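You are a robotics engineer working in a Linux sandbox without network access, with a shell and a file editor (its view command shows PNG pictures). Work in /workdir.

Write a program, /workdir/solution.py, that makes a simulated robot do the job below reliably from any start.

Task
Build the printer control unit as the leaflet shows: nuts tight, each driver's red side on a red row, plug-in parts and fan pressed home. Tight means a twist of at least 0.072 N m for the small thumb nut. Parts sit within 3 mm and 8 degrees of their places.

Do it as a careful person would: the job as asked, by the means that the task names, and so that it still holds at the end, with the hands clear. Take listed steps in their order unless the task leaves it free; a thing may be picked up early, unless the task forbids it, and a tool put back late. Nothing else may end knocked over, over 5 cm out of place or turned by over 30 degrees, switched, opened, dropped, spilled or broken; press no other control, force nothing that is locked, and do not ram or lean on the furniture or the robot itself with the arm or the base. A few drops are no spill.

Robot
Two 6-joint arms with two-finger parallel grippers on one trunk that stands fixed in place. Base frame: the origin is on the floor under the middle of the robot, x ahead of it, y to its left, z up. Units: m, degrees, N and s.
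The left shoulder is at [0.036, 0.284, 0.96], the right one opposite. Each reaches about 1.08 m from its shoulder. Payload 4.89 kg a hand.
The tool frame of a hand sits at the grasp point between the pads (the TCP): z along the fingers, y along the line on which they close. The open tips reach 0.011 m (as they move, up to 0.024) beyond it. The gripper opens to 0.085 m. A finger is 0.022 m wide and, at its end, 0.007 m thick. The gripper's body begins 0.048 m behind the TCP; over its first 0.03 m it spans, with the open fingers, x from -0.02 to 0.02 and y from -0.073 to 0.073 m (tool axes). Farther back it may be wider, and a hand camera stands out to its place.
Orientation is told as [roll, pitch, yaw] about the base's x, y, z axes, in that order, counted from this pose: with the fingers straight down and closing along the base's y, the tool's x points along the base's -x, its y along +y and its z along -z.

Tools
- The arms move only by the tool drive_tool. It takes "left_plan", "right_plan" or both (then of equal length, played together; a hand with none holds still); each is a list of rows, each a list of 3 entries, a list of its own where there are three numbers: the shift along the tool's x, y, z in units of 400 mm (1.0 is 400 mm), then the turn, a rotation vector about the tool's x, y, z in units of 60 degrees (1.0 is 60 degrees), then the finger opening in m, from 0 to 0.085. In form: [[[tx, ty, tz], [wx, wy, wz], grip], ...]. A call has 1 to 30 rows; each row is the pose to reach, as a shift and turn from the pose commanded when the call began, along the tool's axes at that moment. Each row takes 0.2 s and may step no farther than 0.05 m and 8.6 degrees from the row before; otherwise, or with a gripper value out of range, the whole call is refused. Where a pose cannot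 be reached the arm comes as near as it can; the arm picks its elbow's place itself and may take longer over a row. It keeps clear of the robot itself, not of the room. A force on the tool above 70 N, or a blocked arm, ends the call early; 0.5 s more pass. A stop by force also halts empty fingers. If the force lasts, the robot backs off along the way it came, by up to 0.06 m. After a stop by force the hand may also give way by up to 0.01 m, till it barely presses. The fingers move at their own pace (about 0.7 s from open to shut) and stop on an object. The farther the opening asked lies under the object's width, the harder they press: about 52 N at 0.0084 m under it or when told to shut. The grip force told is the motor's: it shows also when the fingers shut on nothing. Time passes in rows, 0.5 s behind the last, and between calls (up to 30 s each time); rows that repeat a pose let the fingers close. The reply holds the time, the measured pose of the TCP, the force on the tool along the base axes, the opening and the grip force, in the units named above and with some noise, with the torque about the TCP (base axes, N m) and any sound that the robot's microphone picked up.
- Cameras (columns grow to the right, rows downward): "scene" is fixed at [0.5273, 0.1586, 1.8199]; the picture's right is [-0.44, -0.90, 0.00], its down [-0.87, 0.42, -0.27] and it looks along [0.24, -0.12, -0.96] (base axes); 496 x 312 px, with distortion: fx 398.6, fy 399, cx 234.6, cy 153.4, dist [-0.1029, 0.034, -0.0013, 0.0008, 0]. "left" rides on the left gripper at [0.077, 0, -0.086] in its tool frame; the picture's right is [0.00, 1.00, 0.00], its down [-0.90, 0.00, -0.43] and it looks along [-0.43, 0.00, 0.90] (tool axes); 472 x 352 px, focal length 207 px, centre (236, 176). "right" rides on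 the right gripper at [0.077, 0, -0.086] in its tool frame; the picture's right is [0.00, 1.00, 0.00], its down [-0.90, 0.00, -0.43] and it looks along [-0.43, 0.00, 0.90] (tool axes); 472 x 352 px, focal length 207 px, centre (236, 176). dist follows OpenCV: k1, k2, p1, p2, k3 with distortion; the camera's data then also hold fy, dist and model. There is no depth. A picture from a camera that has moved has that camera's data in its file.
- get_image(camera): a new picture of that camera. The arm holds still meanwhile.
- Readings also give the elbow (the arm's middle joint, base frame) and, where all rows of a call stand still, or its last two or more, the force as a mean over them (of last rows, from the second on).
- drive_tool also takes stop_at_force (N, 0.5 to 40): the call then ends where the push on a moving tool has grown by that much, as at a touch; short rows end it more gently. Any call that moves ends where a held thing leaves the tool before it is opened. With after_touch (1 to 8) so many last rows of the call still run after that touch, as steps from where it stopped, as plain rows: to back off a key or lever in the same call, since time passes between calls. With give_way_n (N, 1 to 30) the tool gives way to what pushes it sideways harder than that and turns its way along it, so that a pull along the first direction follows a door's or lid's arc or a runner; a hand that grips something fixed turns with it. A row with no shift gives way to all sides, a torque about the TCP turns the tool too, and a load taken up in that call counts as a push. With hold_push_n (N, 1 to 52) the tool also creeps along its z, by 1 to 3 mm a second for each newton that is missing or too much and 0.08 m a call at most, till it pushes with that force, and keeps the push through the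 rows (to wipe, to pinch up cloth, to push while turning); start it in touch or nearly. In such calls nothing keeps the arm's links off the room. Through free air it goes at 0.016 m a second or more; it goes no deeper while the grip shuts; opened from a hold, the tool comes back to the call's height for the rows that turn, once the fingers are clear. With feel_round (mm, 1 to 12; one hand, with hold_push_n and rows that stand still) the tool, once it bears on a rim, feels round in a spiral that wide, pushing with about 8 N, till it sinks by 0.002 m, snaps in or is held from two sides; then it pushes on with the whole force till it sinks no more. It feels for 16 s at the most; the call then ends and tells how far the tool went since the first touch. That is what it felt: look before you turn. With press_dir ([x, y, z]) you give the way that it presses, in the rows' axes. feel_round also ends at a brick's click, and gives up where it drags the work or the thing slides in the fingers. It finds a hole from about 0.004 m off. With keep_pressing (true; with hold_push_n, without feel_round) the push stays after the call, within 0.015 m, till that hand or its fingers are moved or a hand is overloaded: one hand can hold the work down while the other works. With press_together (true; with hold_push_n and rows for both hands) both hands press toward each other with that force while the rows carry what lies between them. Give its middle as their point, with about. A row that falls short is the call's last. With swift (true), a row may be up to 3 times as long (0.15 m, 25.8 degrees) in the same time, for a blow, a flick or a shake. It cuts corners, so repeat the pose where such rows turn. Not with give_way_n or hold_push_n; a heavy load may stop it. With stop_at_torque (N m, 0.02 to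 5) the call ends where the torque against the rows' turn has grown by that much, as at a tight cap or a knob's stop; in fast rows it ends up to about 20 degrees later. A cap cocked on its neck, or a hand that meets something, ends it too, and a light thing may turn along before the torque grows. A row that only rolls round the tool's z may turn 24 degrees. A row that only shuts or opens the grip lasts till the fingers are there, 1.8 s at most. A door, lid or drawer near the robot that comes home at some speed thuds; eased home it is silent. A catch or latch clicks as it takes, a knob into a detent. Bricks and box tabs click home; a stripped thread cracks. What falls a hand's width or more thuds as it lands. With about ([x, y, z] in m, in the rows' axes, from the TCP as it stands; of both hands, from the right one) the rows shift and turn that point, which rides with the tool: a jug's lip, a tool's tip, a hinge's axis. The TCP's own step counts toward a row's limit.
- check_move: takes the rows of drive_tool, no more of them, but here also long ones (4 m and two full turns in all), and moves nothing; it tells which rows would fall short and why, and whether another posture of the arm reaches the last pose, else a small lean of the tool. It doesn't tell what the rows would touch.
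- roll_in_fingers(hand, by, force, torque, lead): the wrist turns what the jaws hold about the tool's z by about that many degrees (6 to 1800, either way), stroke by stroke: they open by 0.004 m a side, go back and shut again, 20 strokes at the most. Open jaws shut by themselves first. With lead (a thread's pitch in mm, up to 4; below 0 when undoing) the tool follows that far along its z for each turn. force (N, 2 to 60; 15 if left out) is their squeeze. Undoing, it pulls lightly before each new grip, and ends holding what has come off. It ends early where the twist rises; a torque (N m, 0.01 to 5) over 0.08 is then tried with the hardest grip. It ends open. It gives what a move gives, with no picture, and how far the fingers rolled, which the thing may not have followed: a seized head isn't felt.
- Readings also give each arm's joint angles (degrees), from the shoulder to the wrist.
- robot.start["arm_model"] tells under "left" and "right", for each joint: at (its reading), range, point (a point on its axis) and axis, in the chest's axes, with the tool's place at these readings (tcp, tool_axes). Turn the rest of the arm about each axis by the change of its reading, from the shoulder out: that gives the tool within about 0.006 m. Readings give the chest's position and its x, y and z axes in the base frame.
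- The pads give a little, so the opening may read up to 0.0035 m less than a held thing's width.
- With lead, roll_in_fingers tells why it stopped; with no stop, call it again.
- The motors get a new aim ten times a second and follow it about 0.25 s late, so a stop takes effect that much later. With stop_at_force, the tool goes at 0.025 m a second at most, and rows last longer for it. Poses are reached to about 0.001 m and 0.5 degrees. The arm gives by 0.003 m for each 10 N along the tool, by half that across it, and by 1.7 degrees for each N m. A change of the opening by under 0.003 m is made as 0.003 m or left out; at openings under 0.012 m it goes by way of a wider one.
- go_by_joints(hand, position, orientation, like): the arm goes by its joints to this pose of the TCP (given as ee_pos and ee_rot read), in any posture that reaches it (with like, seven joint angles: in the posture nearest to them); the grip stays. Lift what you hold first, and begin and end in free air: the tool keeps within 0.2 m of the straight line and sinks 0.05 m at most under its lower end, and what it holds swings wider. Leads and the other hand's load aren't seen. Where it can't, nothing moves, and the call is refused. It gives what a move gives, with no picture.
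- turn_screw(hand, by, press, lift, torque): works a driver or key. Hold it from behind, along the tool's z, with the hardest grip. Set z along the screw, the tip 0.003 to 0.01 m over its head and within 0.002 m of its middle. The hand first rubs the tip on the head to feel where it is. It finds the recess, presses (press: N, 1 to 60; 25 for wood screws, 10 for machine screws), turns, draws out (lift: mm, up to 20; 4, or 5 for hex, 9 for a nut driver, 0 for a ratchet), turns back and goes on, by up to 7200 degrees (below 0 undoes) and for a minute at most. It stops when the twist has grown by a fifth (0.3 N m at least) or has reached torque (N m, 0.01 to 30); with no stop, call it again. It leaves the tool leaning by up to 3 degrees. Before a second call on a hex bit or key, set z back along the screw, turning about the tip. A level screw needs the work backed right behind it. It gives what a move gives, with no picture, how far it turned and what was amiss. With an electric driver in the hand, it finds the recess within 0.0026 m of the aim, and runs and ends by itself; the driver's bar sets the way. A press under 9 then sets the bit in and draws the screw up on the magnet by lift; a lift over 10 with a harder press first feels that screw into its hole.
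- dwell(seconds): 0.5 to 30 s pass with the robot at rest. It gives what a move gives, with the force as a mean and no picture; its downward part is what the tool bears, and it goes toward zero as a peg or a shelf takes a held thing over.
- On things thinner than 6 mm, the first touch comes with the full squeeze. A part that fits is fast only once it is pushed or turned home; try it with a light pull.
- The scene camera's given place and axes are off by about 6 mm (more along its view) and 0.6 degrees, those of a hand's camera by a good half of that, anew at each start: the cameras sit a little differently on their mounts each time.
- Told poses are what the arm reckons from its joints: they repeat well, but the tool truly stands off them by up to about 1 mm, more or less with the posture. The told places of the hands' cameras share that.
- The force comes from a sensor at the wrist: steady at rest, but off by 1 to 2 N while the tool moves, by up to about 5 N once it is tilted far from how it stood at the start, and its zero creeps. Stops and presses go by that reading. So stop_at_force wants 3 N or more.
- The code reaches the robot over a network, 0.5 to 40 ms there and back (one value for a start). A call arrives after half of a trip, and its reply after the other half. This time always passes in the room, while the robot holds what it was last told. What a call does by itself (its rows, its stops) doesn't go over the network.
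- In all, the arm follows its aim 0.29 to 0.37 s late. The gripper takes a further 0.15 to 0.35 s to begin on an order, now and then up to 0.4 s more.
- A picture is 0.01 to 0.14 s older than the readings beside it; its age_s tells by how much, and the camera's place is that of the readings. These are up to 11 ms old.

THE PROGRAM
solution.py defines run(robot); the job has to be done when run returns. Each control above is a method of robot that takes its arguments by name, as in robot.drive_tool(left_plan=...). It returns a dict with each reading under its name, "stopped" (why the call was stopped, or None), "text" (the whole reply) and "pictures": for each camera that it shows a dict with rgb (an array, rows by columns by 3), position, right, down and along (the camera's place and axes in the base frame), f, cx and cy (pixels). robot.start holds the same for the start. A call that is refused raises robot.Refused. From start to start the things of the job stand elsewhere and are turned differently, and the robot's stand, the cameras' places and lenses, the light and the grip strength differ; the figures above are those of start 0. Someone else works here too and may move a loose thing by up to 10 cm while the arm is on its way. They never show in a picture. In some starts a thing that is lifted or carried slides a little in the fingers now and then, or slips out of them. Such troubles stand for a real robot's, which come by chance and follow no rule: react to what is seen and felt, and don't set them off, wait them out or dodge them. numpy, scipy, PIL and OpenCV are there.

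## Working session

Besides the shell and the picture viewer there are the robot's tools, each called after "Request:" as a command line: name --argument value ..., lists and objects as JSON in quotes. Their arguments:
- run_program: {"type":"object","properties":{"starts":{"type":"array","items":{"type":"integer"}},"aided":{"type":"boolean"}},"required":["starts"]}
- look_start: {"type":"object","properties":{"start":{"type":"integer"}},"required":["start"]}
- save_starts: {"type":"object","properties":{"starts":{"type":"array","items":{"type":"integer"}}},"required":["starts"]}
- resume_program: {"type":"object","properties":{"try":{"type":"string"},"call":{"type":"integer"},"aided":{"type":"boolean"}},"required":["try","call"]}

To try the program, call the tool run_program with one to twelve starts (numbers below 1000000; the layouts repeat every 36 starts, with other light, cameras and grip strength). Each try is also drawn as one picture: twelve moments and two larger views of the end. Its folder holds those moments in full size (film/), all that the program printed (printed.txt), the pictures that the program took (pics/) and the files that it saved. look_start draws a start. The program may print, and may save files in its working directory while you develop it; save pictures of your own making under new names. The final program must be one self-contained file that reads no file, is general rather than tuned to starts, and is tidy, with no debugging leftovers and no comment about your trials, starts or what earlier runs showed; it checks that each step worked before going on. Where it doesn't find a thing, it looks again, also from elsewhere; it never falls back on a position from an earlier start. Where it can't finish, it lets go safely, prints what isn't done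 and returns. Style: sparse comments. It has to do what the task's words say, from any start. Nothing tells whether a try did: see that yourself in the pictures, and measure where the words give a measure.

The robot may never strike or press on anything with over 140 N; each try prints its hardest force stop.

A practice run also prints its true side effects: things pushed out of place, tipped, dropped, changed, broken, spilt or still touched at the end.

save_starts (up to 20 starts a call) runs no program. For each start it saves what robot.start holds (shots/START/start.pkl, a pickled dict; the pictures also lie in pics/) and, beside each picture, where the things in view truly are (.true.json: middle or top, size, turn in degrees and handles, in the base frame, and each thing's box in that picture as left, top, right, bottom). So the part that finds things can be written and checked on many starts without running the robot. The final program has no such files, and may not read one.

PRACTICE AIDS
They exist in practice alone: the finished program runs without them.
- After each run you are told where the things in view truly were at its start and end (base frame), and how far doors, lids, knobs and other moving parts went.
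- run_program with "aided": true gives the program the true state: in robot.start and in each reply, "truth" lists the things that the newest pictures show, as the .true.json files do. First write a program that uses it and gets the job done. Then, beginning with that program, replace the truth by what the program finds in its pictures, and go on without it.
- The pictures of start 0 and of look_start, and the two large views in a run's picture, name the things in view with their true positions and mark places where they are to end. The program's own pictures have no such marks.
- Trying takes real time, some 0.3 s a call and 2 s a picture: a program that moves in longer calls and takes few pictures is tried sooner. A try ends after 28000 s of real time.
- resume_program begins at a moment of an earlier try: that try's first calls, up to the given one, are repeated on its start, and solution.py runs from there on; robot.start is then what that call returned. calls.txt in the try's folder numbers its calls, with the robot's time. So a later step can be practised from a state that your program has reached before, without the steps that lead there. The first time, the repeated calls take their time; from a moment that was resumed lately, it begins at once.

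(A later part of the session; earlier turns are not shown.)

```bash
cd /workdir && cat dev/p6_scene.py dev/p7_grasps.py
```

```text
# ---------------------------------------------------------------- what lies where

DEBUG = __import__('collections').deque(maxlen=3)
NOTE = print
LANDMARK = {'supply': 'warm', 'board': 'blue'}
MOUNT_SPREADS = np.repeat((3 * MM, 0.35 * DEG), 3)


class Thing:
    def __init__(self, kind, pose, shape=None):
        self.kind, self.pose, self.shape = kind, pose, shape or SHAPES[kind]
        self.placed, self.failures, self.views, self.quality = False, 0, [], 1

    @property
    def centre(self):
        return apply(self.pose, self.shape.centre)

    @property
    def solid(self):
        return self.shape, self.pose

    def distance(self, points):
        return self.shape.distance(apply(inv(self.pose), points))


@functools.lru_cache
def resting_turns(kind, rest=0):
    up, step = RESTS[kind][rest], 3 if SHAPES[kind].radius > 0.08 else 10
    lying = Rotation.align_vectors([Z], [up])[0].as_matrix()
    yaws = [0] if kind in ROUND and abs(up[2]) == 1 else range(0, 360, step)
    return np.array([rot(Z * yaw * DEG) @ lying for yaw in yaws])


def guesses(kind, turns, view, sign, blob, floor):
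    """Poses of a thing on the floor given, one for each turn, that put its patch of that sign on the blob."""
    shape = SHAPES[kind]
    poses = np.tile(np.eye(4), (len(turns), 1, 1))
    poses[:, :3, :3] = turns
    poses[:, :3, 3] = view.on_plane(blob.mean(0), floor) - turns @ shape.centre
    poses[:, 2, 3] = floor - (turns[:, 2] @ shape.corners.T).min(1)
    for _ in range(2):
        counts = skin_counts(shape, poses, view) * (SIGN_OF[shape.skin[2]] == SIGNS.index(sign))
        middle = counts @ shape.skin[0] / np.maximum(counts.sum(1, keepdims=True), 1e-6)
        middle = np.einsum('nij,nj->ni', turns, middle) + poses[:, :3, 3]
        poses[:, :3, 3] += view.on_plane(np.tile(blob.mean(0), (len(turns), 1)), middle[:, 2]) - middle
    return poses


def best_of(shape, poses, views, count):
    """The poses that agree best, leaving out near copies of a better one."""
    chosen = []
    for T in poses[np.argsort(-agreement(shape, poses, views)[0])[:25 * count]]:
        if len(chosen) < count and all(gap(T, other)[0] > 15 or gap(T, other)[1] > 60 for other in chosen):
            chosen.append(T)
    return chosen


def nearest_views(views, point, count):
    seeing = [view for view in views if view.shows(point, 8 * MM)]
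    return sorted(seeing, key=lambda view: np.linalg.norm(view.pose[:3, 3] - point))[:count]


class Scene:
    """The table, the line where the leaflets stand, and the things in front of them."""

    def __init__(self):
        self.things, self.table, self.front, self.back, self.sides = [], None, None, None, None

    def all(self, *kinds):
        return [thing for thing in self.things if thing.kind in kinds]

    def one(self, kind):
        return next(iter(self.all(kind)), None)

    def loose(self, kind):
        return [thing for thing in self.all(kind) if not thing.placed]

    def others(self, thing):
        return [other.solid for other in self.things if other is not thing]

    def room(self, shape, T, skip=()):
        """The least distance in mm from a shape to the things and the leaflets; 30 at most."""
        corners, into = apply(T, shape.corners), inv(T)
        least = min(30 * MM, self.back - corners[:, 0].max())
        for thing in self.things:
            if thing not in skip and shape.distance(apply(into, thing.centre)) < thing.shape.radius + max(least, 0):
                dots = apply(into @ thing.pose, thing.shape.dots)
                dots = dots[(np.abs(dots - shape.centre) < shape.extent + max(least, 0)).all(1)]
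                least = min(least, thing.distance(corners).min(), shape.distance(dots).min(initial=1))
        return least / MM

    def height(self, shape, T):
        """How many mm a shape stays above the table."""
        return (apply(T, shape.corners)[:, 2].min() - self.table) / MM

    def find_large(self, kind, sign, views, floors):
        shape, turns, found = SHAPES[kind], resting_turns(kind), []
        for view in views:
            for blob in sorted(view.blobs(sign), key=len)[-8:]:
                where = view.on_plane(blob.mean(0), np.mean(floors))
                if len(blob) > 30 and where[0] < (self.back or 1.2) and abs(where[1]) < 0.7:
                    poses = np.concatenate([guesses(kind, turns, view, sign, blob, floor) for floor in floors])
                    found += best_of(shape, poses, [view], len(floors))
        if not found:
            return None
        lift, lean = (1, 0) if len(floors) == 1 else (6, 5 * (kind == 'board'))
        results = [climb(shape, T, nearest_views(views, apply(T, shape.centre), 5), (4, 4, lift, lean, lean, 2), 5 + lean)
                   for T in best_of(shape, np.array(found), views, 5)]
        T, _, share = max(results, key=lambda result: result[1])
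        return T if share > 0.25 else None

    def shift(self, thing, T):
        """Gives a thing a new pose; what is built on the supply goes along."""
        change = T @ inv(thing.pose)
        for other in self.things:
            if other is thing or thing.placed and other.placed:
                other.pose = change @ other.pose

    def locate(self, thing, view, held=()):
        """Measures the supply or the board in a picture; tells whether it was found."""
        for T in (thing.pose, None):
            if T is None:
                T = self.find_large(thing.kind, LANDMARK[thing.kind], [view], [thing.pose[2, 3]])
                if T is None or thing.placed and gap(T, thing.pose)[1] > 60:
                    return False
            lean = 0.15 if thing.placed else 1
            fit = refine(thing.shape, T, [view], (3, 3, 1, lean, lean, 1.5), self.others(thing) + list(held), reaches=(6, 4, 2.5, 2))
            DEBUG.append(('locate', thing.kind, fit.quality, fit.support, gap(fit.pose, thing.pose)))
            if fit.quality > 0.33 and fit.support > 60:
                self.shift(thing, fit.pose)
                thing.views = [view]
                return True
        return False

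    def plan_view(self, views, image, height, scale):
        """The mean of image(view) over the views, laid flat at a height; also the x and y of rows and columns."""
        xs, ys = np.arange(0.55, 1.25, scale), np.arange(-0.6, 0.7, scale)
        points = np.stack([*np.meshgrid(xs, ys, indexing='ij'), np.full((len(xs), len(ys)), height)], -1)
        total, weight = np.zeros((2, len(xs), len(ys)), np.float32)
        for view in views:
            uv = view.project(points)
            free = cv2.erode(view.free * (1 - view.covered(self.others(None))), np.ones((7, 7), np.uint8))
            say = view.sample(free, uv) / np.linalg.norm(points - view.pose[:3, 3], axis=-1) ** 4
            total, weight = total + say * view.sample(image(view), uv), weight + say
        return (total / np.maximum(weight, 1e-6)).astype(np.float32), xs, ys

    def find_bounds(self, views):
        """The white feet of the leaflets make one long bright step across the table, and its front edge another."""
        def steps(view):
            return np.clip(-cv2.Sobel(np.log(view.image[..., 0] + 20), -1, 0, 1, ksize=5) / -40, -1, 1)

        plan, xs, _ = self.plan_view(views, steps, self.table, 2 * MM)
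        depths = apply(self.one('supply').pose, SHAPES['supply'].corners)[:, 0]
        self.back = xs[(plan.mean(1) * (xs > depths.max() - 0.01)).argmax()]
        self.front = xs[(np.abs(np.median(plan, 1)) * (xs < min(depths.min() + 0.02, self.back - 0.2))).argmax()]

    def find_caddy(self, views):
        """The caddy is as grey as the table, but its slots and the sides of its blocks are dark."""
        def grooves(view):
            light = np.log(cv2.GaussianBlur(view.image[..., 0], (0, 0), 0.7) + 20)
            grey = 1 - cv2.dilate(view.signs[:5].max(0), np.ones((9, 9), np.uint8)) / np.float32(255)
            return np.minimum(cv2.morphologyEx(light, cv2.MORPH_BLACKHAT, np.ones((9, 9), np.uint8)), 0.6) * grey

        shape, scale, half = SHAPES['caddy'], 2.5 * MM, 42
        plan, xs, ys = self.plan_view(views, grooves, self.table + 10 * MM, scale)
        plan[xs > self.back - 0.01] = 0
        grid = np.stack([*np.mgrid[-half:half + 1, -half:half + 1] * scale, np.full((2 * half + 1,) * 2, 10 * MM)], -1)
        blocks = (shape.distance(grid) < 0).astype(np.float32)
        plate = (shape.distance(grid - Z * 8 * MM) < 0).astype(np.float32)
        pattern, found = blocks - plate * blocks.sum() / plate.sum(), []
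        for yaw in range(0, 360, 3):
            turned = cv2.warpAffine(pattern, cv2.getRotationMatrix2D((half, half), yaw, 1), pattern.shape)
            _, score, _, (column, row) = cv2.minMaxLoc(cv2.filter2D(plan, -1, turned, borderType=cv2.BORDER_CONSTANT))
            found.append((score, frame([xs[row], ys[column], self.table], rot(Z * yaw * DEG))))
        fits = [refine(shape, T, nearest_views(views, T[:3, 3], 3), (4, 4, 0.5, 0.1, 0.1, 3), self.others(None), reaches=(5, 4, 3, 2))
                for _, T in sorted(found, key=lambda entry: -entry[0])[:6]]
        best = max(fits, key=lambda fit: fit.support)
        if best.quality > 0.25:
            self.things.append(Thing('caddy', best.pose))

    def floors(self, point):
        """The heights of the surfaces that a small thing near this point may lie on."""
        floors = [self.table]
        for kind, levels in (('caddy', (5, 12)), ('supply', (DECK,)), ('board', (PCB_TOP, SOCKET_TOP))):
            for thing in self.all(kind):
                if (np.abs(apply(inv(thing.pose), point)[:2]) < thing.shape.half[0, :2] + 0.03).all():
                    floors += [thing.pose[2, 3] + level * MM for level in levels]
        return floors

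    def hidden(self, camera, point):
        """Whether something stands between a camera and what lies at a point."""
        to = apply(inv(camera), point)
        solids = [(thing.shape, inv(camera) @ thing.pose) for thing in self.things if np.linalg.norm(thing.centre - point) > 8 * MM]
        return first_hit(solids, unit(to)[None])[0][0] < np.linalg.norm(to) - 10 * MM

    def witnesses(self, views, point, count=3):
        return nearest_views([view for view in views if not self.hidden(view.pose, point)], point, count)

    def weigh(self, kind, T, views, leaning):
        """A thing fitted to the views by colour and then by outline, with a merit for how well it fits and rests."""
        shape, give = SHAPES[kind], np.array((2, 2, 3, 12, 12, 6) if leaning else (2, 2, 0.3, 1, 1, 6))
        T = climb(shape, T, views, give * 0.8, 5 if leaning else 3, 48 if leaning else 24)[0]
        near = [thing.solid for thing in self.things if thing.distance(apply(T, shape.centre)) < 0.04]
        fit = refine(shape, T, views, give, near, reaches=(2.5, 2))
        (score,), (area,) = agreement(shape, fit.pose[None], views)
        thing = Thing(kind, fit.pose)
        thing.views, thing.share, thing.quality = views, score / max(area, 1), fit.quality
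        afloat = abs(min(self.room(shape, fit.pose), self.height(shape, fit.pose))) * (fit.pose[2, 2] < 0.95 or kind in ROUND)
        usual = abs(fit.pose[2, :3] @ RESTS[kind][0]) > 0.9 and fit.pose[2, 2] > -0.5
        thing.merit = (score + 3 * fit.support - 1.2 * fit.length) / len(views) + 25 * usual - 20 * max(afloat - 1, 0)
        return thing

    def identify(self, sign, view, blob, views, tries=3):
        """The thing that best explains a blob, or an unknown obstacle, or None."""
        found, floors = [], self.floors(view.on_plane(blob.mean(0), self.table + 8 * MM))
        for floor, kind in itertools.product(floors, SUSPECTS[sign]):
            point = view.on_plane(blob.mean(0), floor + 8 * MM)
            seeing = [view] + [other for other in self.witnesses(views, point) if other is not view][:2]
            for rest, up in enumerate(RESTS[kind]):
                if up[2] < 1 or kind not in FUSES or floor > self.table:
                    poses = guesses(kind, resting_turns(kind, rest), view, sign, blob, floor)
                    for T in best_of(SHAPES[kind], poses, seeing, 1 if rest else tries - 1):
                        search = ((12, 12, 0, 0, 0, 15), 6, 48) if kind == 'fan' else ((1.5, 1.5, 0, 0, 0, 5), 2, 20)
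                        T, score, _ = climb(SHAPES[kind], T, seeing, *search)
                        found.append((score / len(seeing) * (1 if rest else 1.3), kind, T, seeing))
        found.sort(key=lambda entry: -entry[0])
        found = [self.weigh(kind, T, seeing, leaning) for score, kind, T, seeing in found[:tries] if score > 0
                 for leaning in {False, len(floors) > 1}]
        thing = max(found, key=lambda thing: thing.merit, default=None)
        DEBUG.append((sign, len(blob), found, thing and self.accounts(thing, view, blob, 1.2)))
        if thing and thing.merit > 35 and thing.quality > 0.3 and self.accounts(thing, view, blob, 1.2) > 0.75:
            return thing
        spread = view.on_plane(blob, self.table + 10 * MM)
        (x, y), sides, yaw = cv2.minAreaRect((spread[:, :2] / MM).astype(np.float32))
        if sign != 'bright' and min(sides) > 14 and len(floors) == 1:
            shape = Shape([box('table', 0, 0, *sides, 0, 28, trust=0)])
            return Thing('other', frame([x * MM, y * MM, self.table], rot(Z * yaw * DEG)), shape)
        return None

    @staticmethod
    def accounts(thing, view, blob, slack):
        """The share of a blob's pixels that look at a thing, or past it by less than slack mm."""
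        eye, radius = view.pose[:3, 3], thing.shape.radius + slack * MM
        rays = view.rays(blob[::1 + len(blob) // 40].astype(float)) @ view.pose[:3, :3].T
        nearest = rays @ (thing.centre - eye)
        if np.linalg.norm(eye + rays * nearest[:, None] - thing.centre, axis=1).min() > radius:
            return 0
        depths = nearest[:, None] + np.arange(-radius, radius, 1.5 * slack * MM)
        return (thing.distance(eye + rays[:, None] * depths[..., None]).min(1) < slack * MM).mean()

    def take_in(self, views):
        """Adds what these views show that is not known yet."""
        blobs = [(sign, view, blob) for view in views for sign in SUSPECTS for blob in view.blobs(sign)]
        blobs = [(sign, view, blob, view.on_plane(blob.mean(0), self.table + 6 * MM)) for sign, view, blob in blobs]
        blobs.sort(key=lambda b: (list(SUSPECTS).index(b[0]), not b[1].shows(b[3], 12 * MM), -len(b[2])))
        for sign, view, blob, where in blobs:
            distance = np.linalg.norm(view.pose[:3, 3] - where)
            area = len(blob) * (distance / view.f / MM) ** 2
            inside = self.front - 0.02 < where[0] < self.back - 4 * MM and abs(where[1]) < 0.66
            if not inside or distance > (0.42 if len(views) > 1 else 0.3) or area < 30 or not view.shows(where, 12 * MM * (len(views) == 1)):
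                continue
            if any(self.accounts(thing, view, blob, 3) > 0.5 for thing in self.things if thing.kind not in ('caddy', 'rest')):
                continue
            thing = self.on_table(view, sign, blob, views) and self.identify(sign, view, blob, views)
            if thing:
                self.things.append(thing)

    def review(self, view, target=None):
        """Forgets the loose things that have gone, measures the target anew, and adds what has turned up."""
        if target and target.kind in LANDMARK and not self.locate(target, view):
            raise Moved(f'the {target.kind} is not where it was')
        for thing in [thing for thing in self.things if thing.kind not in FIXTURES + ('board',) and not thing.placed]:
            near = np.linalg.norm(thing.centre - view.pose[:3, 3]) < 0.25
            if thing is target or near and view.shows(thing.centre, 10 * MM) and not self.hidden(view.pose, thing.centre):
                blobs = [(sign, blob) for sign in SUSPECTS if thing.kind in SUSPECTS[sign] for blob in view.blobs(sign)
                         if self.accounts(thing, view, blob, 4) > 0.4]
                if not blobs or thing is target:
                    self.things.remove(thing)
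                if blobs and thing is target:
                    sign, blob = max(blobs, key=lambda entry: len(entry[1]) * (thing.kind != 'driver' or entry[0] == 'blue'))
                    unmoved = agreement(thing.shape, thing.pose[None], [view])[0][0] > 0
                    better = self.identify(sign, view, blob, thing.views * int(unmoved), 6)
                    if better and better.kind != 'other':
                        vars(thing).update(vars(better), failures=thing.failures)
                    else:
                        thing.failures += 1
                    if thing.failures < 5:
                        self.things.append(thing)
        self.things = [thing for thing in self.things if thing.kind != 'other' or not view.shows(thing.centre, thing.shape.radius)
                       or np.linalg.norm(thing.centre - view.pose[:3, 3]) > 0.25 or self.hidden(view.pose, thing.centre + Z * 0.02)]
        self.take_in([view])

    def on_table(self, view, sign, blob, views):
        """Whether other views show the blob's colour at the same place, unlike things on the floor."""
        points = view.on_plane(np.tile(blob[len(blob) // 2], (12, 1)), self.table + np.linspace(0, 0.06, 12))
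        others = [other for other in self.witnesses(views, points[1], count=4) if other is not view]
        votes = [other.sample(cv2.dilate(other.signs[SIGNS.index(sign)], np.ones((7, 7), np.uint8)), other.project(points)[None])[0]
                 for other in others]
        return not others or np.mean(votes, 0).max() > 75


def find_mount(view):
    """How a camera sits on its hand, from where it sees the fingers."""
    def fit(start, reaches):
        result = Fit([(view, view.gripper, lambda x: inv(nudged(start, x)), [])], MOUNT_SPREADS, reaches)
        return result.support, nudged(start, result.x)

    starts = [shifted(CAMERA, CAMERA[:3, :3] @ offset * MM) for offset in itertools.product((-6, -3, 0, 3, 6), (-4, 0, 4), (-4, 0, 4))]
    return fit(max((fit(start, (4, 3)) for start in starts), key=lambda result: result[0])[1], (3, 2))[1]


def calibrate(views, things):
    """Refines the cameras' mounts together with the poses of large, level things that several views show."""
    arms = list(dict.fromkeys(view.arm for view in views))

    def mount(arm, x):
        return nudged(arm.mount, x[6 * arms.index(arm):])

    def pose(thing, x):
        k = 6 * len(arms) + 4 * things.index(thing)
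        return nudged(thing.pose, np.concatenate([x[k:k + 3], Z * x[k + 3]]))

    terms = [(view, view.gripper, lambda x, arm=arm: inv(mount(arm, x)), [])
             for arm in arms for view in [view for view in views if view.arm is arm][:3]]
    terms += [(view, thing.shape, lambda x, v=view, t=thing: inv(v.tool @ mount(v.arm, x)) @ pose(t, x),
               [other.solid for other in things if other is not thing])
              for thing in things for view in views if np.linalg.norm(view.pose[:3, 3] - thing.centre) < 0.36]
    x = Fit(terms, np.concatenate([MOUNT_SPREADS] * len(arms) + [[3 * MM] * 3 + [DEG]] * len(things)), (4, 3, 2, 2)).x
    for thing in things:
        thing.pose = pose(thing, x)
    for arm in arms:
        arm.mount = mount(arm, x)


# ---------------------------------------------------------------- grasps (mm, in the part's frame)

PAD = 11
FROM_ABOVE = {  # closing axis, width, and where the fingertips end; held so, a part can be set in
    'standoff': [(X, 12.9, (0, 0, 2)), (X, 12.9, (0, 0, 7.5))], 'nut': [(X, 15.6, (0, 0, 6)), (X, 15.6, (0, 0, 8.5))],
    'board': [(Y, 56, (0, 0, -3)), (X, 17.5, (0, -17, 3))], 'driver': [(X, 9.4, (0, 0, 8))],
    'plug': [(Y, 15.9, (0, 0, 7.5)), (X, 12.1, (0, 0, 7.5))], 'relay': [(Y, 14.8, (0, 0, 10.5)), (X, 16.2, (0, 0, 10.5))],
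    'supply': [(axis, width, (0, 44 * j, DECK + 1.5)) for axis, width in ((Y, 12), (X, 40.2)) for j in BOTH],
    'fan': [(Y, 40, (0, 0, 41)), (X, 44, (0, 0, 34))], **dict.fromkeys(FUSES, [(X, 5.2, (0, 0, 7))])}
FROM_SIDE = {  # closing axis, width, way of approach, fingertips; held so, a part's top is free for the other hand
    'standoff': [(Y, 12.9, X, (6, 0, -6))], 'nut': [(Y, 15.6, X, (7, 0, -5))], 'board': [], 'supply': [],
    'driver': [(Y, 20.5, X, (7, 0, -5.5)), (X, 15.25, Y, (0, 9.5, -5.5))],
    'plug': [(Y, 15.9, X, (5.5, 0, -6)), (X, 12.1, Y, (0, 7.5, -6))],
    'relay': [(X, 16.2, Y, (0, 7, -3)), (Y, 14.8, X, (7.5, 0, -3))],
    'fan': [(Y, 5.5, X, (6, 44.15 * j, 18)) for j in BOTH] + [(X, 44, Y, (0, -22, 18))],
    **dict.fromkeys(FUSES, [(Y, 18.3, unit(X - Z / 16), (2, 0, -6.5)), (X, 3.9, Y, (0, 8.5, -6.5))])}


class Grasp:
    """A tool pose in a part's frame. Its use is 'set', 'pass' to the other hand, or only to 'move' the part."""

    def __init__(self, use, width, closing, approach, tip, lean=0, cost=0.0):
        self.use, self.width, self.cost = use, width, cost + abs(lean) / 30
        shift = PAD * lean / 45
        rise = (PAD - abs(shift)) * abs(np.sin(lean * DEG))
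        self.tool = (frame((np.array(tip) - approach * rise) * MM, axes(closing, approach)) @ spin(Y, lean)
                     @ frame(np.array([shift, 0, -fingertip(width)]) * MM))


def turns(kind):
    """The turns about its own axis after which a part's faces lie as before."""
    return [rot(Z * yaw * DEG) for yaw in range(0, 360, 15 if kind in ROUND else 180)]


@functools.lru_cache
def top_grasps(kind):
    leans = (0, -10, 10, -20, 20) if kind in ('supply', 'board', 'standoff') else (0,)
    return [Grasp('set', width, R @ closing, -Z, tip, lean, 0.4 * rank)
            for rank, (closing, width, tip) in enumerate(FROM_ABOVE[kind]) for R in turns(kind) for lean in leans]


@functools.lru_cache
def side_grasps(kind):
    return [Grasp('pass', width, R @ unit(np.cross(Z, approach)), R @ approach, R @ tip, cost=1)
            for _, width, approach, tip in FROM_SIDE[kind] for R in turns(kind)]


def loose_grasps(thing):
    """Grasps across any pair of upright faces, upright or leaning."""
    shape, down = thing.shape, -thing.pose[2, :3]
    if thing.kind in LANDMARK:
        return []
    if thing.kind == 'fan':
        pinches = [(Y, 5.5, np.array([0, 44.15 * j, 18])) for j in BOTH] + [(X, 44, np.array([0, 0, 38]))]
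    else:
        pinches = [(axis, 2 * shape.extent @ axis / MM, shape.centre / MM) for axis in (X, Y, Z)]
    grasps = []
    for (closing, width, middle), R in itertools.product(pinches, turns(thing.kind)):
        if abs(R @ closing @ down) < 0.55 and width < 60:
            closing = R @ closing * (1 if abs(closing[2]) < 1 else np.sign(R[0, 0]) or 1)
            approach = unit(down - closing * (closing @ down))
            depth = min(((shape.corners / MM - middle) @ down).max() - 0.8, 8)
            grasps += [Grasp('move', width, closing, approach, middle + approach * depth, lean, 3)
                       for lean in (0, -12, 12, -24, 24, -36, 36, -45, 45)]
    return grasps


def bite(shape, tool, width):
    """How many mm the part's faces reach up between the pads."""
    x, y, z = apply(inv(tool), shape.dots).T / MM
    tip = fingertip(width)
    return min(tip - z[(np.abs(x) < PAD - 0.5) & (np.abs(side * y - width / 2) < 1.2)].min(initial=tip) for side in BOTH)


def above(T, mm):
    """The tool pose drawn back along the fingers."""
    return T @ frame(-Z * mm * MM)
```

```bash
cd /workdir && cat dev/p8_job.py
```

```text
# ---------------------------------------------------------------- moving about

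class Workcell:
    """Both arms, and what they know of the table."""

    def __init__(self, robot):
        readings = dict(robot.start)
        self.arms = [Arm(robot, hand, readings) for hand in HANDS]
        self.scene = Scene()

    def other(self, arm):
        return self.arms[arm is self.arms[0]]

    def room(self, arm, T, opening):
        """Free mm round the hand and what it holds, the table included."""
        solids = [(gripper(round(opening)), T)] + ([(arm.held.shape, T @ arm.hold)] if arm.held else [])
        return min(min(self.scene.room(*solid), self.scene.height(*solid)) for solid in solids)

    def route(self, arm, T, opening):
        """Poses that lead up, across and down to T, clear of everything known."""
        scene, start, hand = self.scene, arm.pose, gripper(round(opening))
        first, last = joints(arm.hand, start), joints(arm.hand, T)
        count = int(max(gap(start, T)[0] / 35, np.abs(last - first).max() / 12)) + 1
        stations = [frame(start[:3, 3] * (1 - t) + T[:3, 3] * t, tool_pose(arm.hand, first * (1 - t) + last * t))
                    for t in np.linspace(0, 1, count + 1)]
        ceiling = 35 if arm.held or count < 3 else 100
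        lifts = []
        for S in stations:
            S[0, 3] -= max(apply(S, hand.corners)[:, 0].max() + 0.016 - scene.back, 0) * (count > 2)
            lift = max(ceiling - scene.height(hand, S), 0)
            while lift < 150 and self.room(arm, shifted(S, Z * lift * MM), opening) < (15 if count > 2 else 5):
                lift += 10
            lifts.append(lift)
        for k, S in enumerate(stations):
            S[2, 3] += max(lifts[max(k - 1, 0):k + 2]) * MM
            while joints(arm.hand, S)[2] < JOINT_LOW[2]:
                S[:2, 3] += unit(SHOULDER * MIRROR[arm.hand] - S[:3, 3])[:2] * 3 * MM
        path, step = [start], 25 if arm.held else 40
        for S in stations[:1] * 2 + stations[1:] + stations[-1:] + [T]:
            path += straight(path[-1], S, step)
        return path[1:]

    def travel(self, arm, T, opening=None, alone=True):
        if alone:
            self.park(self.other(arm))
        widest = arm.width if opening is None else max(arm.width, opening)
        stopped = arm.follow(self.route(arm, T, np.clip(widest, 0, 85)) + [T], opening)
        if stopped or gap(arm.pose, T)[0] > 5:
            raise Setback(f'the {arm.hand} arm did not arrive: {stopped}')

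    def park(self, arm):
        place = np.array([0.6, 0.44, self.scene.table + 0.2]) * MIRROR[arm.hand]
        if np.linalg.norm(arm.pose[:3, 3] - place) > 0.02:
            self.travel(arm, downward(place), alone=False)

    def vantage(self, point, arms=None, unlike=()):
        """An arm and a pose for a close look at a point, from another side than the given views."""
        options = []
        for arm, yaw, lean, distance in itertools.product(arms or self.arms, range(0, 360, 30), (0, 15, 30), (55, 80, 110)):
            outward = unit((point - SHOULDER * MIRROR[arm.hand]) * (1, 1, 0))
            T = above(frame(point, rot(np.cross(outward, Z) * lean * DEG) @ rot(Z * yaw * DEG) @ DOWN), distance)
            sight = unit(apply(T, CAMERA[:3, 3]) - point)
            if not arm.held and arm.leeway(T, shifted(T, Z * 0.04)) > 0:
                cost = np.abs(joints(arm.hand, T) - joints(arm.hand, arm.pose)).max() / 150 + distance / 40
                cost += 3 * ramp(sight[2], 0.9, 1) + 3 * ramp(sight[2], 0.7, 0.4)
                cost += sum(3 * ramp(sight @ unit(view.pose[:3, 3] - point), 0.8, 1) for view in unlike)
                options.append((cost, arm, T))
        for _, arm, T in sorted(options, key=lambda option: option[0]):
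            if self.room(arm, T, 85) > 10 and not self.scene.hidden(T @ arm.mount, point):
                return arm, T
        raise Setback('found no place to look from')

    def sweep(self):
        """Pictures of the whole table, each arm taking its own half."""
        views = []
        for arm in self.arms:
            for x, pitch, ys in ((0.73, 0, (0.09, 0.29, 0.49)), (0.87, -10, (0.49, 0.29, 0.09))):
                for y in ys:
                    if arm.line(downward(np.array([x, y, 0.9]) * MIRROR[arm.hand], 0, pitch), 85, rest=1):
                        raise Setback('an arm was stopped above the table')
                    views.append(arm.look())
            arm.line(downward(np.array([0.6, 0.44, 0.93]) * MIRROR[arm.hand]))
        return views

    def survey(self):
        """Finds everything on the table anew, but for what is built already."""
        scene, first = self.scene, self.scene.sides is None
        for arm in self.arms if not first else ():
            self.park(arm)
        views = self.sweep()
        for arm in self.arms if first else ():
            arm.mount = find_mount([view for view in views if view.arm is arm][1])
        T = scene.find_large('supply', 'warm', views, np.arange(0.69, 0.78, 0.02) if first else [scene.table])
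        if T is None:
            raise Setback('the supply is not to be seen')
        T = refine(SHAPES['supply'], T, nearest_views(views, T[:3, 3], 5), (3, 3, 5 if first else 0.3, 0.05, 0.05, 1)).pose
        if first:
            scene.things, scene.table = [Thing('supply', T)], T[2, 3]
            scene.things[0].placed = True
            scene.find_bounds(views)
        scene.shift(scene.one('supply'), T)
        scene.things = [thing for thing in scene.things if thing.placed or thing.kind == 'rest']
        if not scene.one('board'):
            T = scene.find_large('board', 'blue', views, scene.table + np.array([12] if first else [0, 12, 30, 50]) * MM)
            if T is None:
                raise Setback('the board is not to be seen')
            scene.things.append(Thing('board', T))
        if first:
            calibrate(views, scene.things)
            scene.table = scene.one('supply').pose[2, 3]
            scene.things.append(Thing('rest', scene.one('board').pose))
        scene.find_caddy(views)
        scene.take_in(views)
        scene.sides = [extreme(thing.centre[1] for thing in scene.things) for extreme in (min, max)]

    def look_at(self, point, target=None, unlike=()):
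        arm, T = self.vantage(point, unlike=unlike)
        self.travel(arm, T, 85)
        view = arm.look()
        self.scene.review(view, target)
        return view

    def search(self, kind, near, radius):
        """Looks closely at the table, outward from a point, until one more thing of a kind turns up."""
        scene, views, known = self.scene, [], len(self.scene.loose(kind))
        grid = itertools.product(np.arange(scene.front + 0.02, scene.back - 0.01, 0.035), np.arange(-0.56, 0.6, 0.035))
        points = [near * (1, 1, 0)] + [np.array([x, y, 0]) for x, y in grid]
        points = sorted((point for point in points if np.linalg.norm(point - points[0]) < radius),
                        key=lambda point: np.linalg.norm(point - points[0]))
        for wanted, point in itertools.product((1, 2), points):
            point = point + Z * (scene.table + 8 * MM)
            while min(thing.distance(point) for thing in scene.things if thing.placed) < 0:
                point = point + Z * 8 * MM
            seen = [view for view in scene.witnesses(views, point) if np.linalg.norm(view.pose[:3, 3] - point) < 0.25]
            if len(seen) < wanted:
                with contextlib.suppress(Setback):
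                    views.append(self.look_at(point, unlike=seen))
                if len(scene.loose(kind)) > known:
                    return


# ---------------------------------------------------------------- taking, passing and putting down

class Handler(Workcell):
    def __init__(self, robot):
        super().__init__(robot)
        self.random = np.random.default_rng(0)

    def grasp_room(self, thing, grasp):
        """How to carry out a grasp here: its cost, the tool's pose and the opening to come in with; or None."""
        scene, shut = self.scene, gripper(round(grasp.width))
        T = thing.pose @ grasp.tool
        floor = 0.8 + (scene.height(*thing.solid) if thing.kind not in LANDMARK else 0)
        deepest = max(max(floor, 0.8) - scene.height(shut, T), 0) / -T[2, 2]
        for short in (0, 1.5, 3):
            S = above(T, deepest + short)
            if bite(thing.shape, inv(thing.pose) @ S, grasp.width) < 1.4:
                return None
            if scene.room(shut, S, [thing]) > 0.3:
                break
        else:
            return None
        options = []
        for margin in (14, 9, 6):
            opening = max(round(grasp.width + margin), 13)
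            room = min(scene.room(gripper(opening), above(S, back)) for back in (2, 14, 28))
            options.append((0.6 * max(3.5 - room, 0) + (14 - margin) / 10 + short / 3, S, opening, room))
            if room > 3.5:
                break
        best = min(options, key=lambda option: option[0])
        return best[:3] if best[3] > 0.8 else None

    def best_grasp(self, things, uses):
        """The cheapest workable way to take one of the things; uses(arm, thing, grasp) tells what would follow."""
        options = []
        for thing in things:
            for grasp in top_grasps(thing.kind) + side_grasps(thing.kind) + loose_grasps(thing):
                T = thing.pose @ grasp.tool
                for arm in self.arms if T[2, 2] < -0.6 else ():
                    q = joints(arm.hand, T)
                    if arm.leeway(T, above(T, 45)) > 0:
                        cost = grasp.cost + 2 * (1 + T[2, 2]) + np.abs(q - joints(arm.hand, arm.pose)).max() / 200
                        cost += thing.failures * (0.7 + self.random.random()) + 4 * ramp(thing.quality, 0.55, 0.3)
                        options.append((cost, arm, thing, grasp))
        best = (np.inf,)
        for cost, arm, thing, grasp in sorted(options, key=lambda option: option[0]):
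            if cost >= best[0]:
                break
            way = self.grasp_room(thing, grasp)
            if way and cost + way[0] < best[0]:
                extra = uses(arm, thing, grasp, way[1])
                if extra is not None and cost + way[0] + extra < best[0]:
                    best = (cost + way[0] + extra, arm, thing, grasp, *way[1:])
        return best[1:] or None

    def pick(self, find, uses):
        """Takes one of the things that find() gives, after a fresh look at it from above the grasp."""
        scene, latest = self.scene, None
        for _ in range(9):
            things = find()
            if not things:
                raise Missing('it is not to be seen')
            plan = self.best_grasp(things, uses)
            if not plan:
                thing = min(things, key=lambda thing: thing.failures)
                if thing.failures >= 3:
                    raise Setback('there is no way to take hold of it')
                thing.failures += 1
                self.look_at(thing.centre, thing, thing.views[:2])
                continue
            arm, thing, grasp, T, opening = plan
            distance, angle = gap(arm.pose, T)
            if thing.views and thing.views[0] is latest and latest.arm is arm and distance < 90 and angle < 50:
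                return self.take(*plan)
            for back, wide in ((35, 85), (35, opening + 20), (50, 85), (50, opening), (70, opening)):
                if self.room(arm, above(T, back), min(wide, 85)) > 8:
                    break
            self.travel(arm, above(T, back), min(wide, 85))
            latest = arm.look()
            count = len(scene.loose(thing.kind))
            scene.review(latest, thing)
            if len(scene.loose(thing.kind)) < count:
                NOTE('gone', thing.kind)
                self.search(thing.kind, thing.centre, 0.13)
        raise Setback('it could not be made out well enough')

    def take(self, arm, thing, grasp, T, opening):
        scene, shut = self.scene, gripper(round(grasp.width))
        self.travel(arm, above(T, 18), opening)
        arm.grip(opening)
        advance = fingertip(grasp.width) - fingertip(opening)
        lowest = thing.kind not in LANDMARK and scene.height(shut, T) < scene.height(*thing.solid) + 1.3
        touched = arm.line(above(T, -(2.2 + advance) * lowest), step=4, rest=1, stop_at_force=4)
        early = -apply(inv(T), arm.pose[:3, 3])[2] / MM
        NOTE('descent', thing.kind, grasp.use, 'lowest', lowest, 'touched', bool(touched), 'early %.1f' % early, arm.force)
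        if touched:
            arm.line(above(arm.pose, 0.8 + max(advance, 0)))
        hold = inv(T if touched and lowest and early < 1 else arm.pose) @ thing.pose
        arm.span = grasp.width
        if not touched or early < 2:
            arm.grip(0)
        NOTE('grip', 'width %.1f of %.1f' % (arm.width, grasp.width))
        if not arm.gripping or arm.opening:
            thing.failures += 1
            arm.grip(opening)
            arm.line(above(T, 30), step=10)
            raise Setback('the fingers did not get hold of it')
        arm.held, arm.hold = thing, hold
        if thing.kind != 'supply':
            scene.things.remove(thing)
            lifted = shifted(arm.pose, Z * 9 * MM)
            if arm.follow(straight(arm.pose, lifted, 5) + straight(lifted, above(lifted, 18), 6), stop_at_force=6) and arm.gripping:
                self.let_go(arm).failures += 1
                raise Setback('it is stuck')
            self.check_grip(arm)
        return arm, grasp

    def check_grip(self, arm):
        if not arm.gripping:
            raise Setback('it slipped from the fingers')

    def measure_hold(self, arm, view):
        """Finds how the part sits in the fingers now; it may have slid."""
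        self.check_grip(arm)
        kind, shape, T, others = arm.held.kind, arm.held.shape, view.tool @ arm.hold, self.scene.others(None)
        pivot = frame(apply(view.tool, Z * (fingertip(arm.span) - 3) * MM), view.tool)
        fits = [refine(shape, T, [view], (1.5, 0.25, 1, 0.7, 0.3 if kind in ROUND else 3, 0.7), others, pivot, (3, 2, 1.5))]
        for x, z, pitch in ((3, 0, 0), (-3, 0, 0), (0, 3, 0), (0, 0, 8), (0, 0, -8)):
            slid = pivot @ frame(np.array([x, 0, z]) * MM) @ spin(Y, pitch) @ inv(pivot) @ T
            fits.append(refine(shape, slid, [view], (1.5, 0.25, 1.5, 0.7, 4, 0.7), others, pivot, (3, 2, 1.5)))
        fit = max(fits, key=lambda fit: fit.quality + 0.13 * (fit is fits[0]))
        change = inv(pivot) @ fit.pose @ inv(T) @ pivot
        NOTE('hold', kind, view.number, 'q', [round(f.quality, 2) for f in fits], 'moved', (change[:3, 3] / MM).round(2), (rotvec(change) / DEG).round(1))
        if fit.quality < 0.15:
            raise Setback('it does not sit in the fingers as it should')
        arm.hold = inv(view.tool) @ fit.pose

    def let_go(self, arm, margin=10, back=25):
        thing = arm.held
        thing.pose, thing.views = arm.pose @ arm.hold, []
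        arm.grip(max(arm.span + margin, 12.5))
        arm.held = None
        if thing not in self.scene.things:
            self.scene.things.append(thing)
        arm.line(above(arm.pose, back), step=8)
        return thing

    def spots(self, near, step=0.02):
        """Places on the table with how much free room they have, in mm, and how far they are from a point."""
        scene = self.scene
        points = np.array(list(itertools.product(np.arange(scene.front + 0.03, scene.back - 0.07, step),
                                                 np.arange(*scene.sides, step), [scene.table + 5 * MM])))
        free = np.min([thing.distance(points) for thing in scene.things], 0)
        return points, free / MM, np.linalg.norm((points - near)[:, :2], axis=1) / MM

    def meeting(self, giver, grasp):
        """A pose of the part, low over the table, where the other hand can take it with this grasp; and its cost."""
        taker, own = self.other(giver), inv(giver.hold)
        local = axes(unit(own[:3, 2] - grasp.tool[:3, 2]), -unit(own[:3, 2] + grasp.tool[:3, 2]))
        points, free, far = self.spots(giver.pose[:3, 3], 0.04)
        costs = far / 150 + 3 * ramp(free, 50, 0) + 3 * ramp(points[:, 0] - self.scene.front, 0.12, 0.03) + 4 * np.abs(points[:, 1])
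        options = [(costs[k] + abs(yaw) / 40 + abs(tip) / 15 + height / 40, k, yaw, tip, height) for k in np.argsort(costs)[:25]
                   for yaw in (0, -20, 20, -40, 40) for tip in (0, -12, 12) for height in (55, 80, 115)]
        facing = axes(-Y * MIRROR[giver.hand], Z)
        for cost, k, yaw, tip, height in sorted(options):
            R = rot(Z * yaw * DEG) @ rot(X * tip * DEG) @ facing @ local.T
            P = frame(points[k] + Z * height * MM - R @ giver.held.shape.centre, R)
            A, B = P @ own, P @ grasp.tool
            if (giver.leeway(A, above(A, 50)) > 2 and taker.leeway(B, above(B, 50)) > 2
                    and self.room(giver, A, giver.span + 12) > 14 and self.room(taker, B, grasp.width + 12) > 14):
                return cost, P
        return None

    def passable(self, giver, grasp):
        """Whether the other hand's fingers stay clear of the giver's with this grasp."""
        own, T = gripper(round(giver.span)), giver.hold @ grasp.tool
        return min(own.distance(apply(T, gripper(round(grasp.width + margin)).dots)).min() for margin in (0, 12)) > 1.2 * MM

    def hand_over(self, giver, grasps):
        """Passes the part to the other hand, which takes it with one of the grasps."""
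        scene, taker, thing = self.scene, self.other(giver), giver.held
        options = [(self.meeting(giver, grasp), cost + grasp.cost, grasp) for cost, grasp in grasps[:8]]
        options = [(found[0] + cost, found[1], grasp) for found, cost, grasp in options if found]
        if not options:
            raise Setback('the hands cannot meet')
        _, P, grasp = min(options, key=lambda option: option[0])
        self.travel(giver, P @ inv(giver.hold))
        self.measure_hold(giver, giver.look())
        if not self.passable(giver, grasp):
            raise Setback('it has slid too far into the fingers to be passed on')
        T, opening = giver.pose @ giver.hold @ grasp.tool, grasp.width + 12
        hand = Thing('other', giver.pose, gripper(round(giver.span)))
        scene.things.append(hand)
        try:
            self.travel(taker, above(T, 45), opening, alone=False)
        finally:
            scene.things.remove(hand)
        self.check_grip(giver)
        taker.line(above(T, 12), step=12)
        touched = taker.line(T, step=4, rest=1, stop_at_force=4)
        early = -apply(inv(T), taker.pose[:3, 3])[2] / MM
        taker.span = grasp.width
        if early < 2:
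            if touched:
                taker.line(above(taker.pose, 1))
            taker.grip(0)
        NOTE('handover', 'touched', bool(touched), 'early %.1f' % early, 'width %.1f of %.1f' % (taker.width, grasp.width), giver.force, taker.force)
        if taker.opening or not taker.gripping:
            taker.grip(opening)
            taker.line(above(T, 50), step=12)
            raise Setback('the other hand did not get hold of it')
        hold = inv(taker.pose) @ giver.pose @ giver.hold
        giver.grip(max(giver.span + 12, 13))
        giver.held, taker.held, taker.hold = None, thing, hold
        giver.line(above(giver.pose, 50), step=12)
        self.check_grip(taker)
        return taker

    def resting_place(self, arm, thing, hold, width, pickers=(), keep_out=None):
        """A tool pose that lays the thing down where one of the pickers can take it well; or None.

        Without pickers the thing goes down just as it is held, wherever there is room.
        """
        scene, shape, kind = self.scene, thing.shape, thing.kind
        points, free, far = self.spots(thing.centre)
        if keep_out:
            free = np.minimum(free, keep_out(points))
        free -= min(shape.radius / MM, 55)
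        costs = far / 100 + 6 * ramp(free, 35, 8) + 3 * ramp(points[:, 0] - scene.front - shape.radius, 0.06, 0.01)
        good = [k for k in np.argsort(costs) if free[k] > 8 and points[k, 0] > scene.front + min(shape.radius, 0.05) + 0.01
                and any(picker.spans(points[k]) for picker in pickers or [arm])][:40]
        level, up = thing.pose[:3, :3], thing.pose[2, :3]
        if pickers:
            rests = [R @ rest for rest in RESTS[kind] for R in turns(kind) if -0.5 < rest[2] and (rest[2] < 0.9 or kind in STANDING)]
            rest = max(rests, key=lambda rest: rest @ up - abs(rest @ inv(hold)[:3, 1]))
            level = level @ Rotation.align_vectors([up], [rest])[0].as_matrix()
        shut, yaws = gripper(round(width)), sorted(range(-150, 181, 30), key=abs)
        for k, yaw in itertools.product(good, yaws):
            R = rot(Z * yaw * DEG) @ level
            P = frame(points[k] - R @ shape.centre, R)
            P[2, 3] -= scene.height(shape, P) * MM
            T = P @ inv(hold)
            T[2, 3] -= min(scene.height(shut, T), 0) * MM
            if (T[2, 2] < -0.55 and arm.leeway(T, above(T, 30)) > 0 and scene.room(gripper(round(width + 12)), T) > 6
                    and scene.room(shape, P) > 8 and (not pickers or self.takeable(Thing(kind, P), pickers))):
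                return T
        return None

    def takeable(self, thing, pickers):
        return any(T[2, 2] < -0.9 and picker.leeway(T, above(T, 45)) > 3 and self.grasp_room(thing, grasp)
                   for grasp in top_grasps(thing.kind) + side_grasps(thing.kind)
                   for T in [thing.pose @ grasp.tool] for picker in pickers)

    def put_down(self, arm, pickers, keep_out=None):
        arm.held.pose = arm.pose @ arm.hold
        for wanted in (pickers, ()):
            T = self.resting_place(arm, arm.held, arm.hold, arm.span, wanted, keep_out)
            if T is not None:
                self.travel(arm, shifted(T, Z * 15 * MM))
                self.check_grip(arm)
                return self.set_free(arm, 20)
        raise Setback('there is no place to put it down')

    def set_free(self, arm, depth):
        """Lowers the held thing until it touches, and lets it go."""
        if arm.line(shifted(arm.pose, -Z * depth * MM), step=4, rest=1, stop_at_force=4):
            arm.line(shifted(arm.pose, Z * 0.6 * MM))
        return self.let_go(arm)
```

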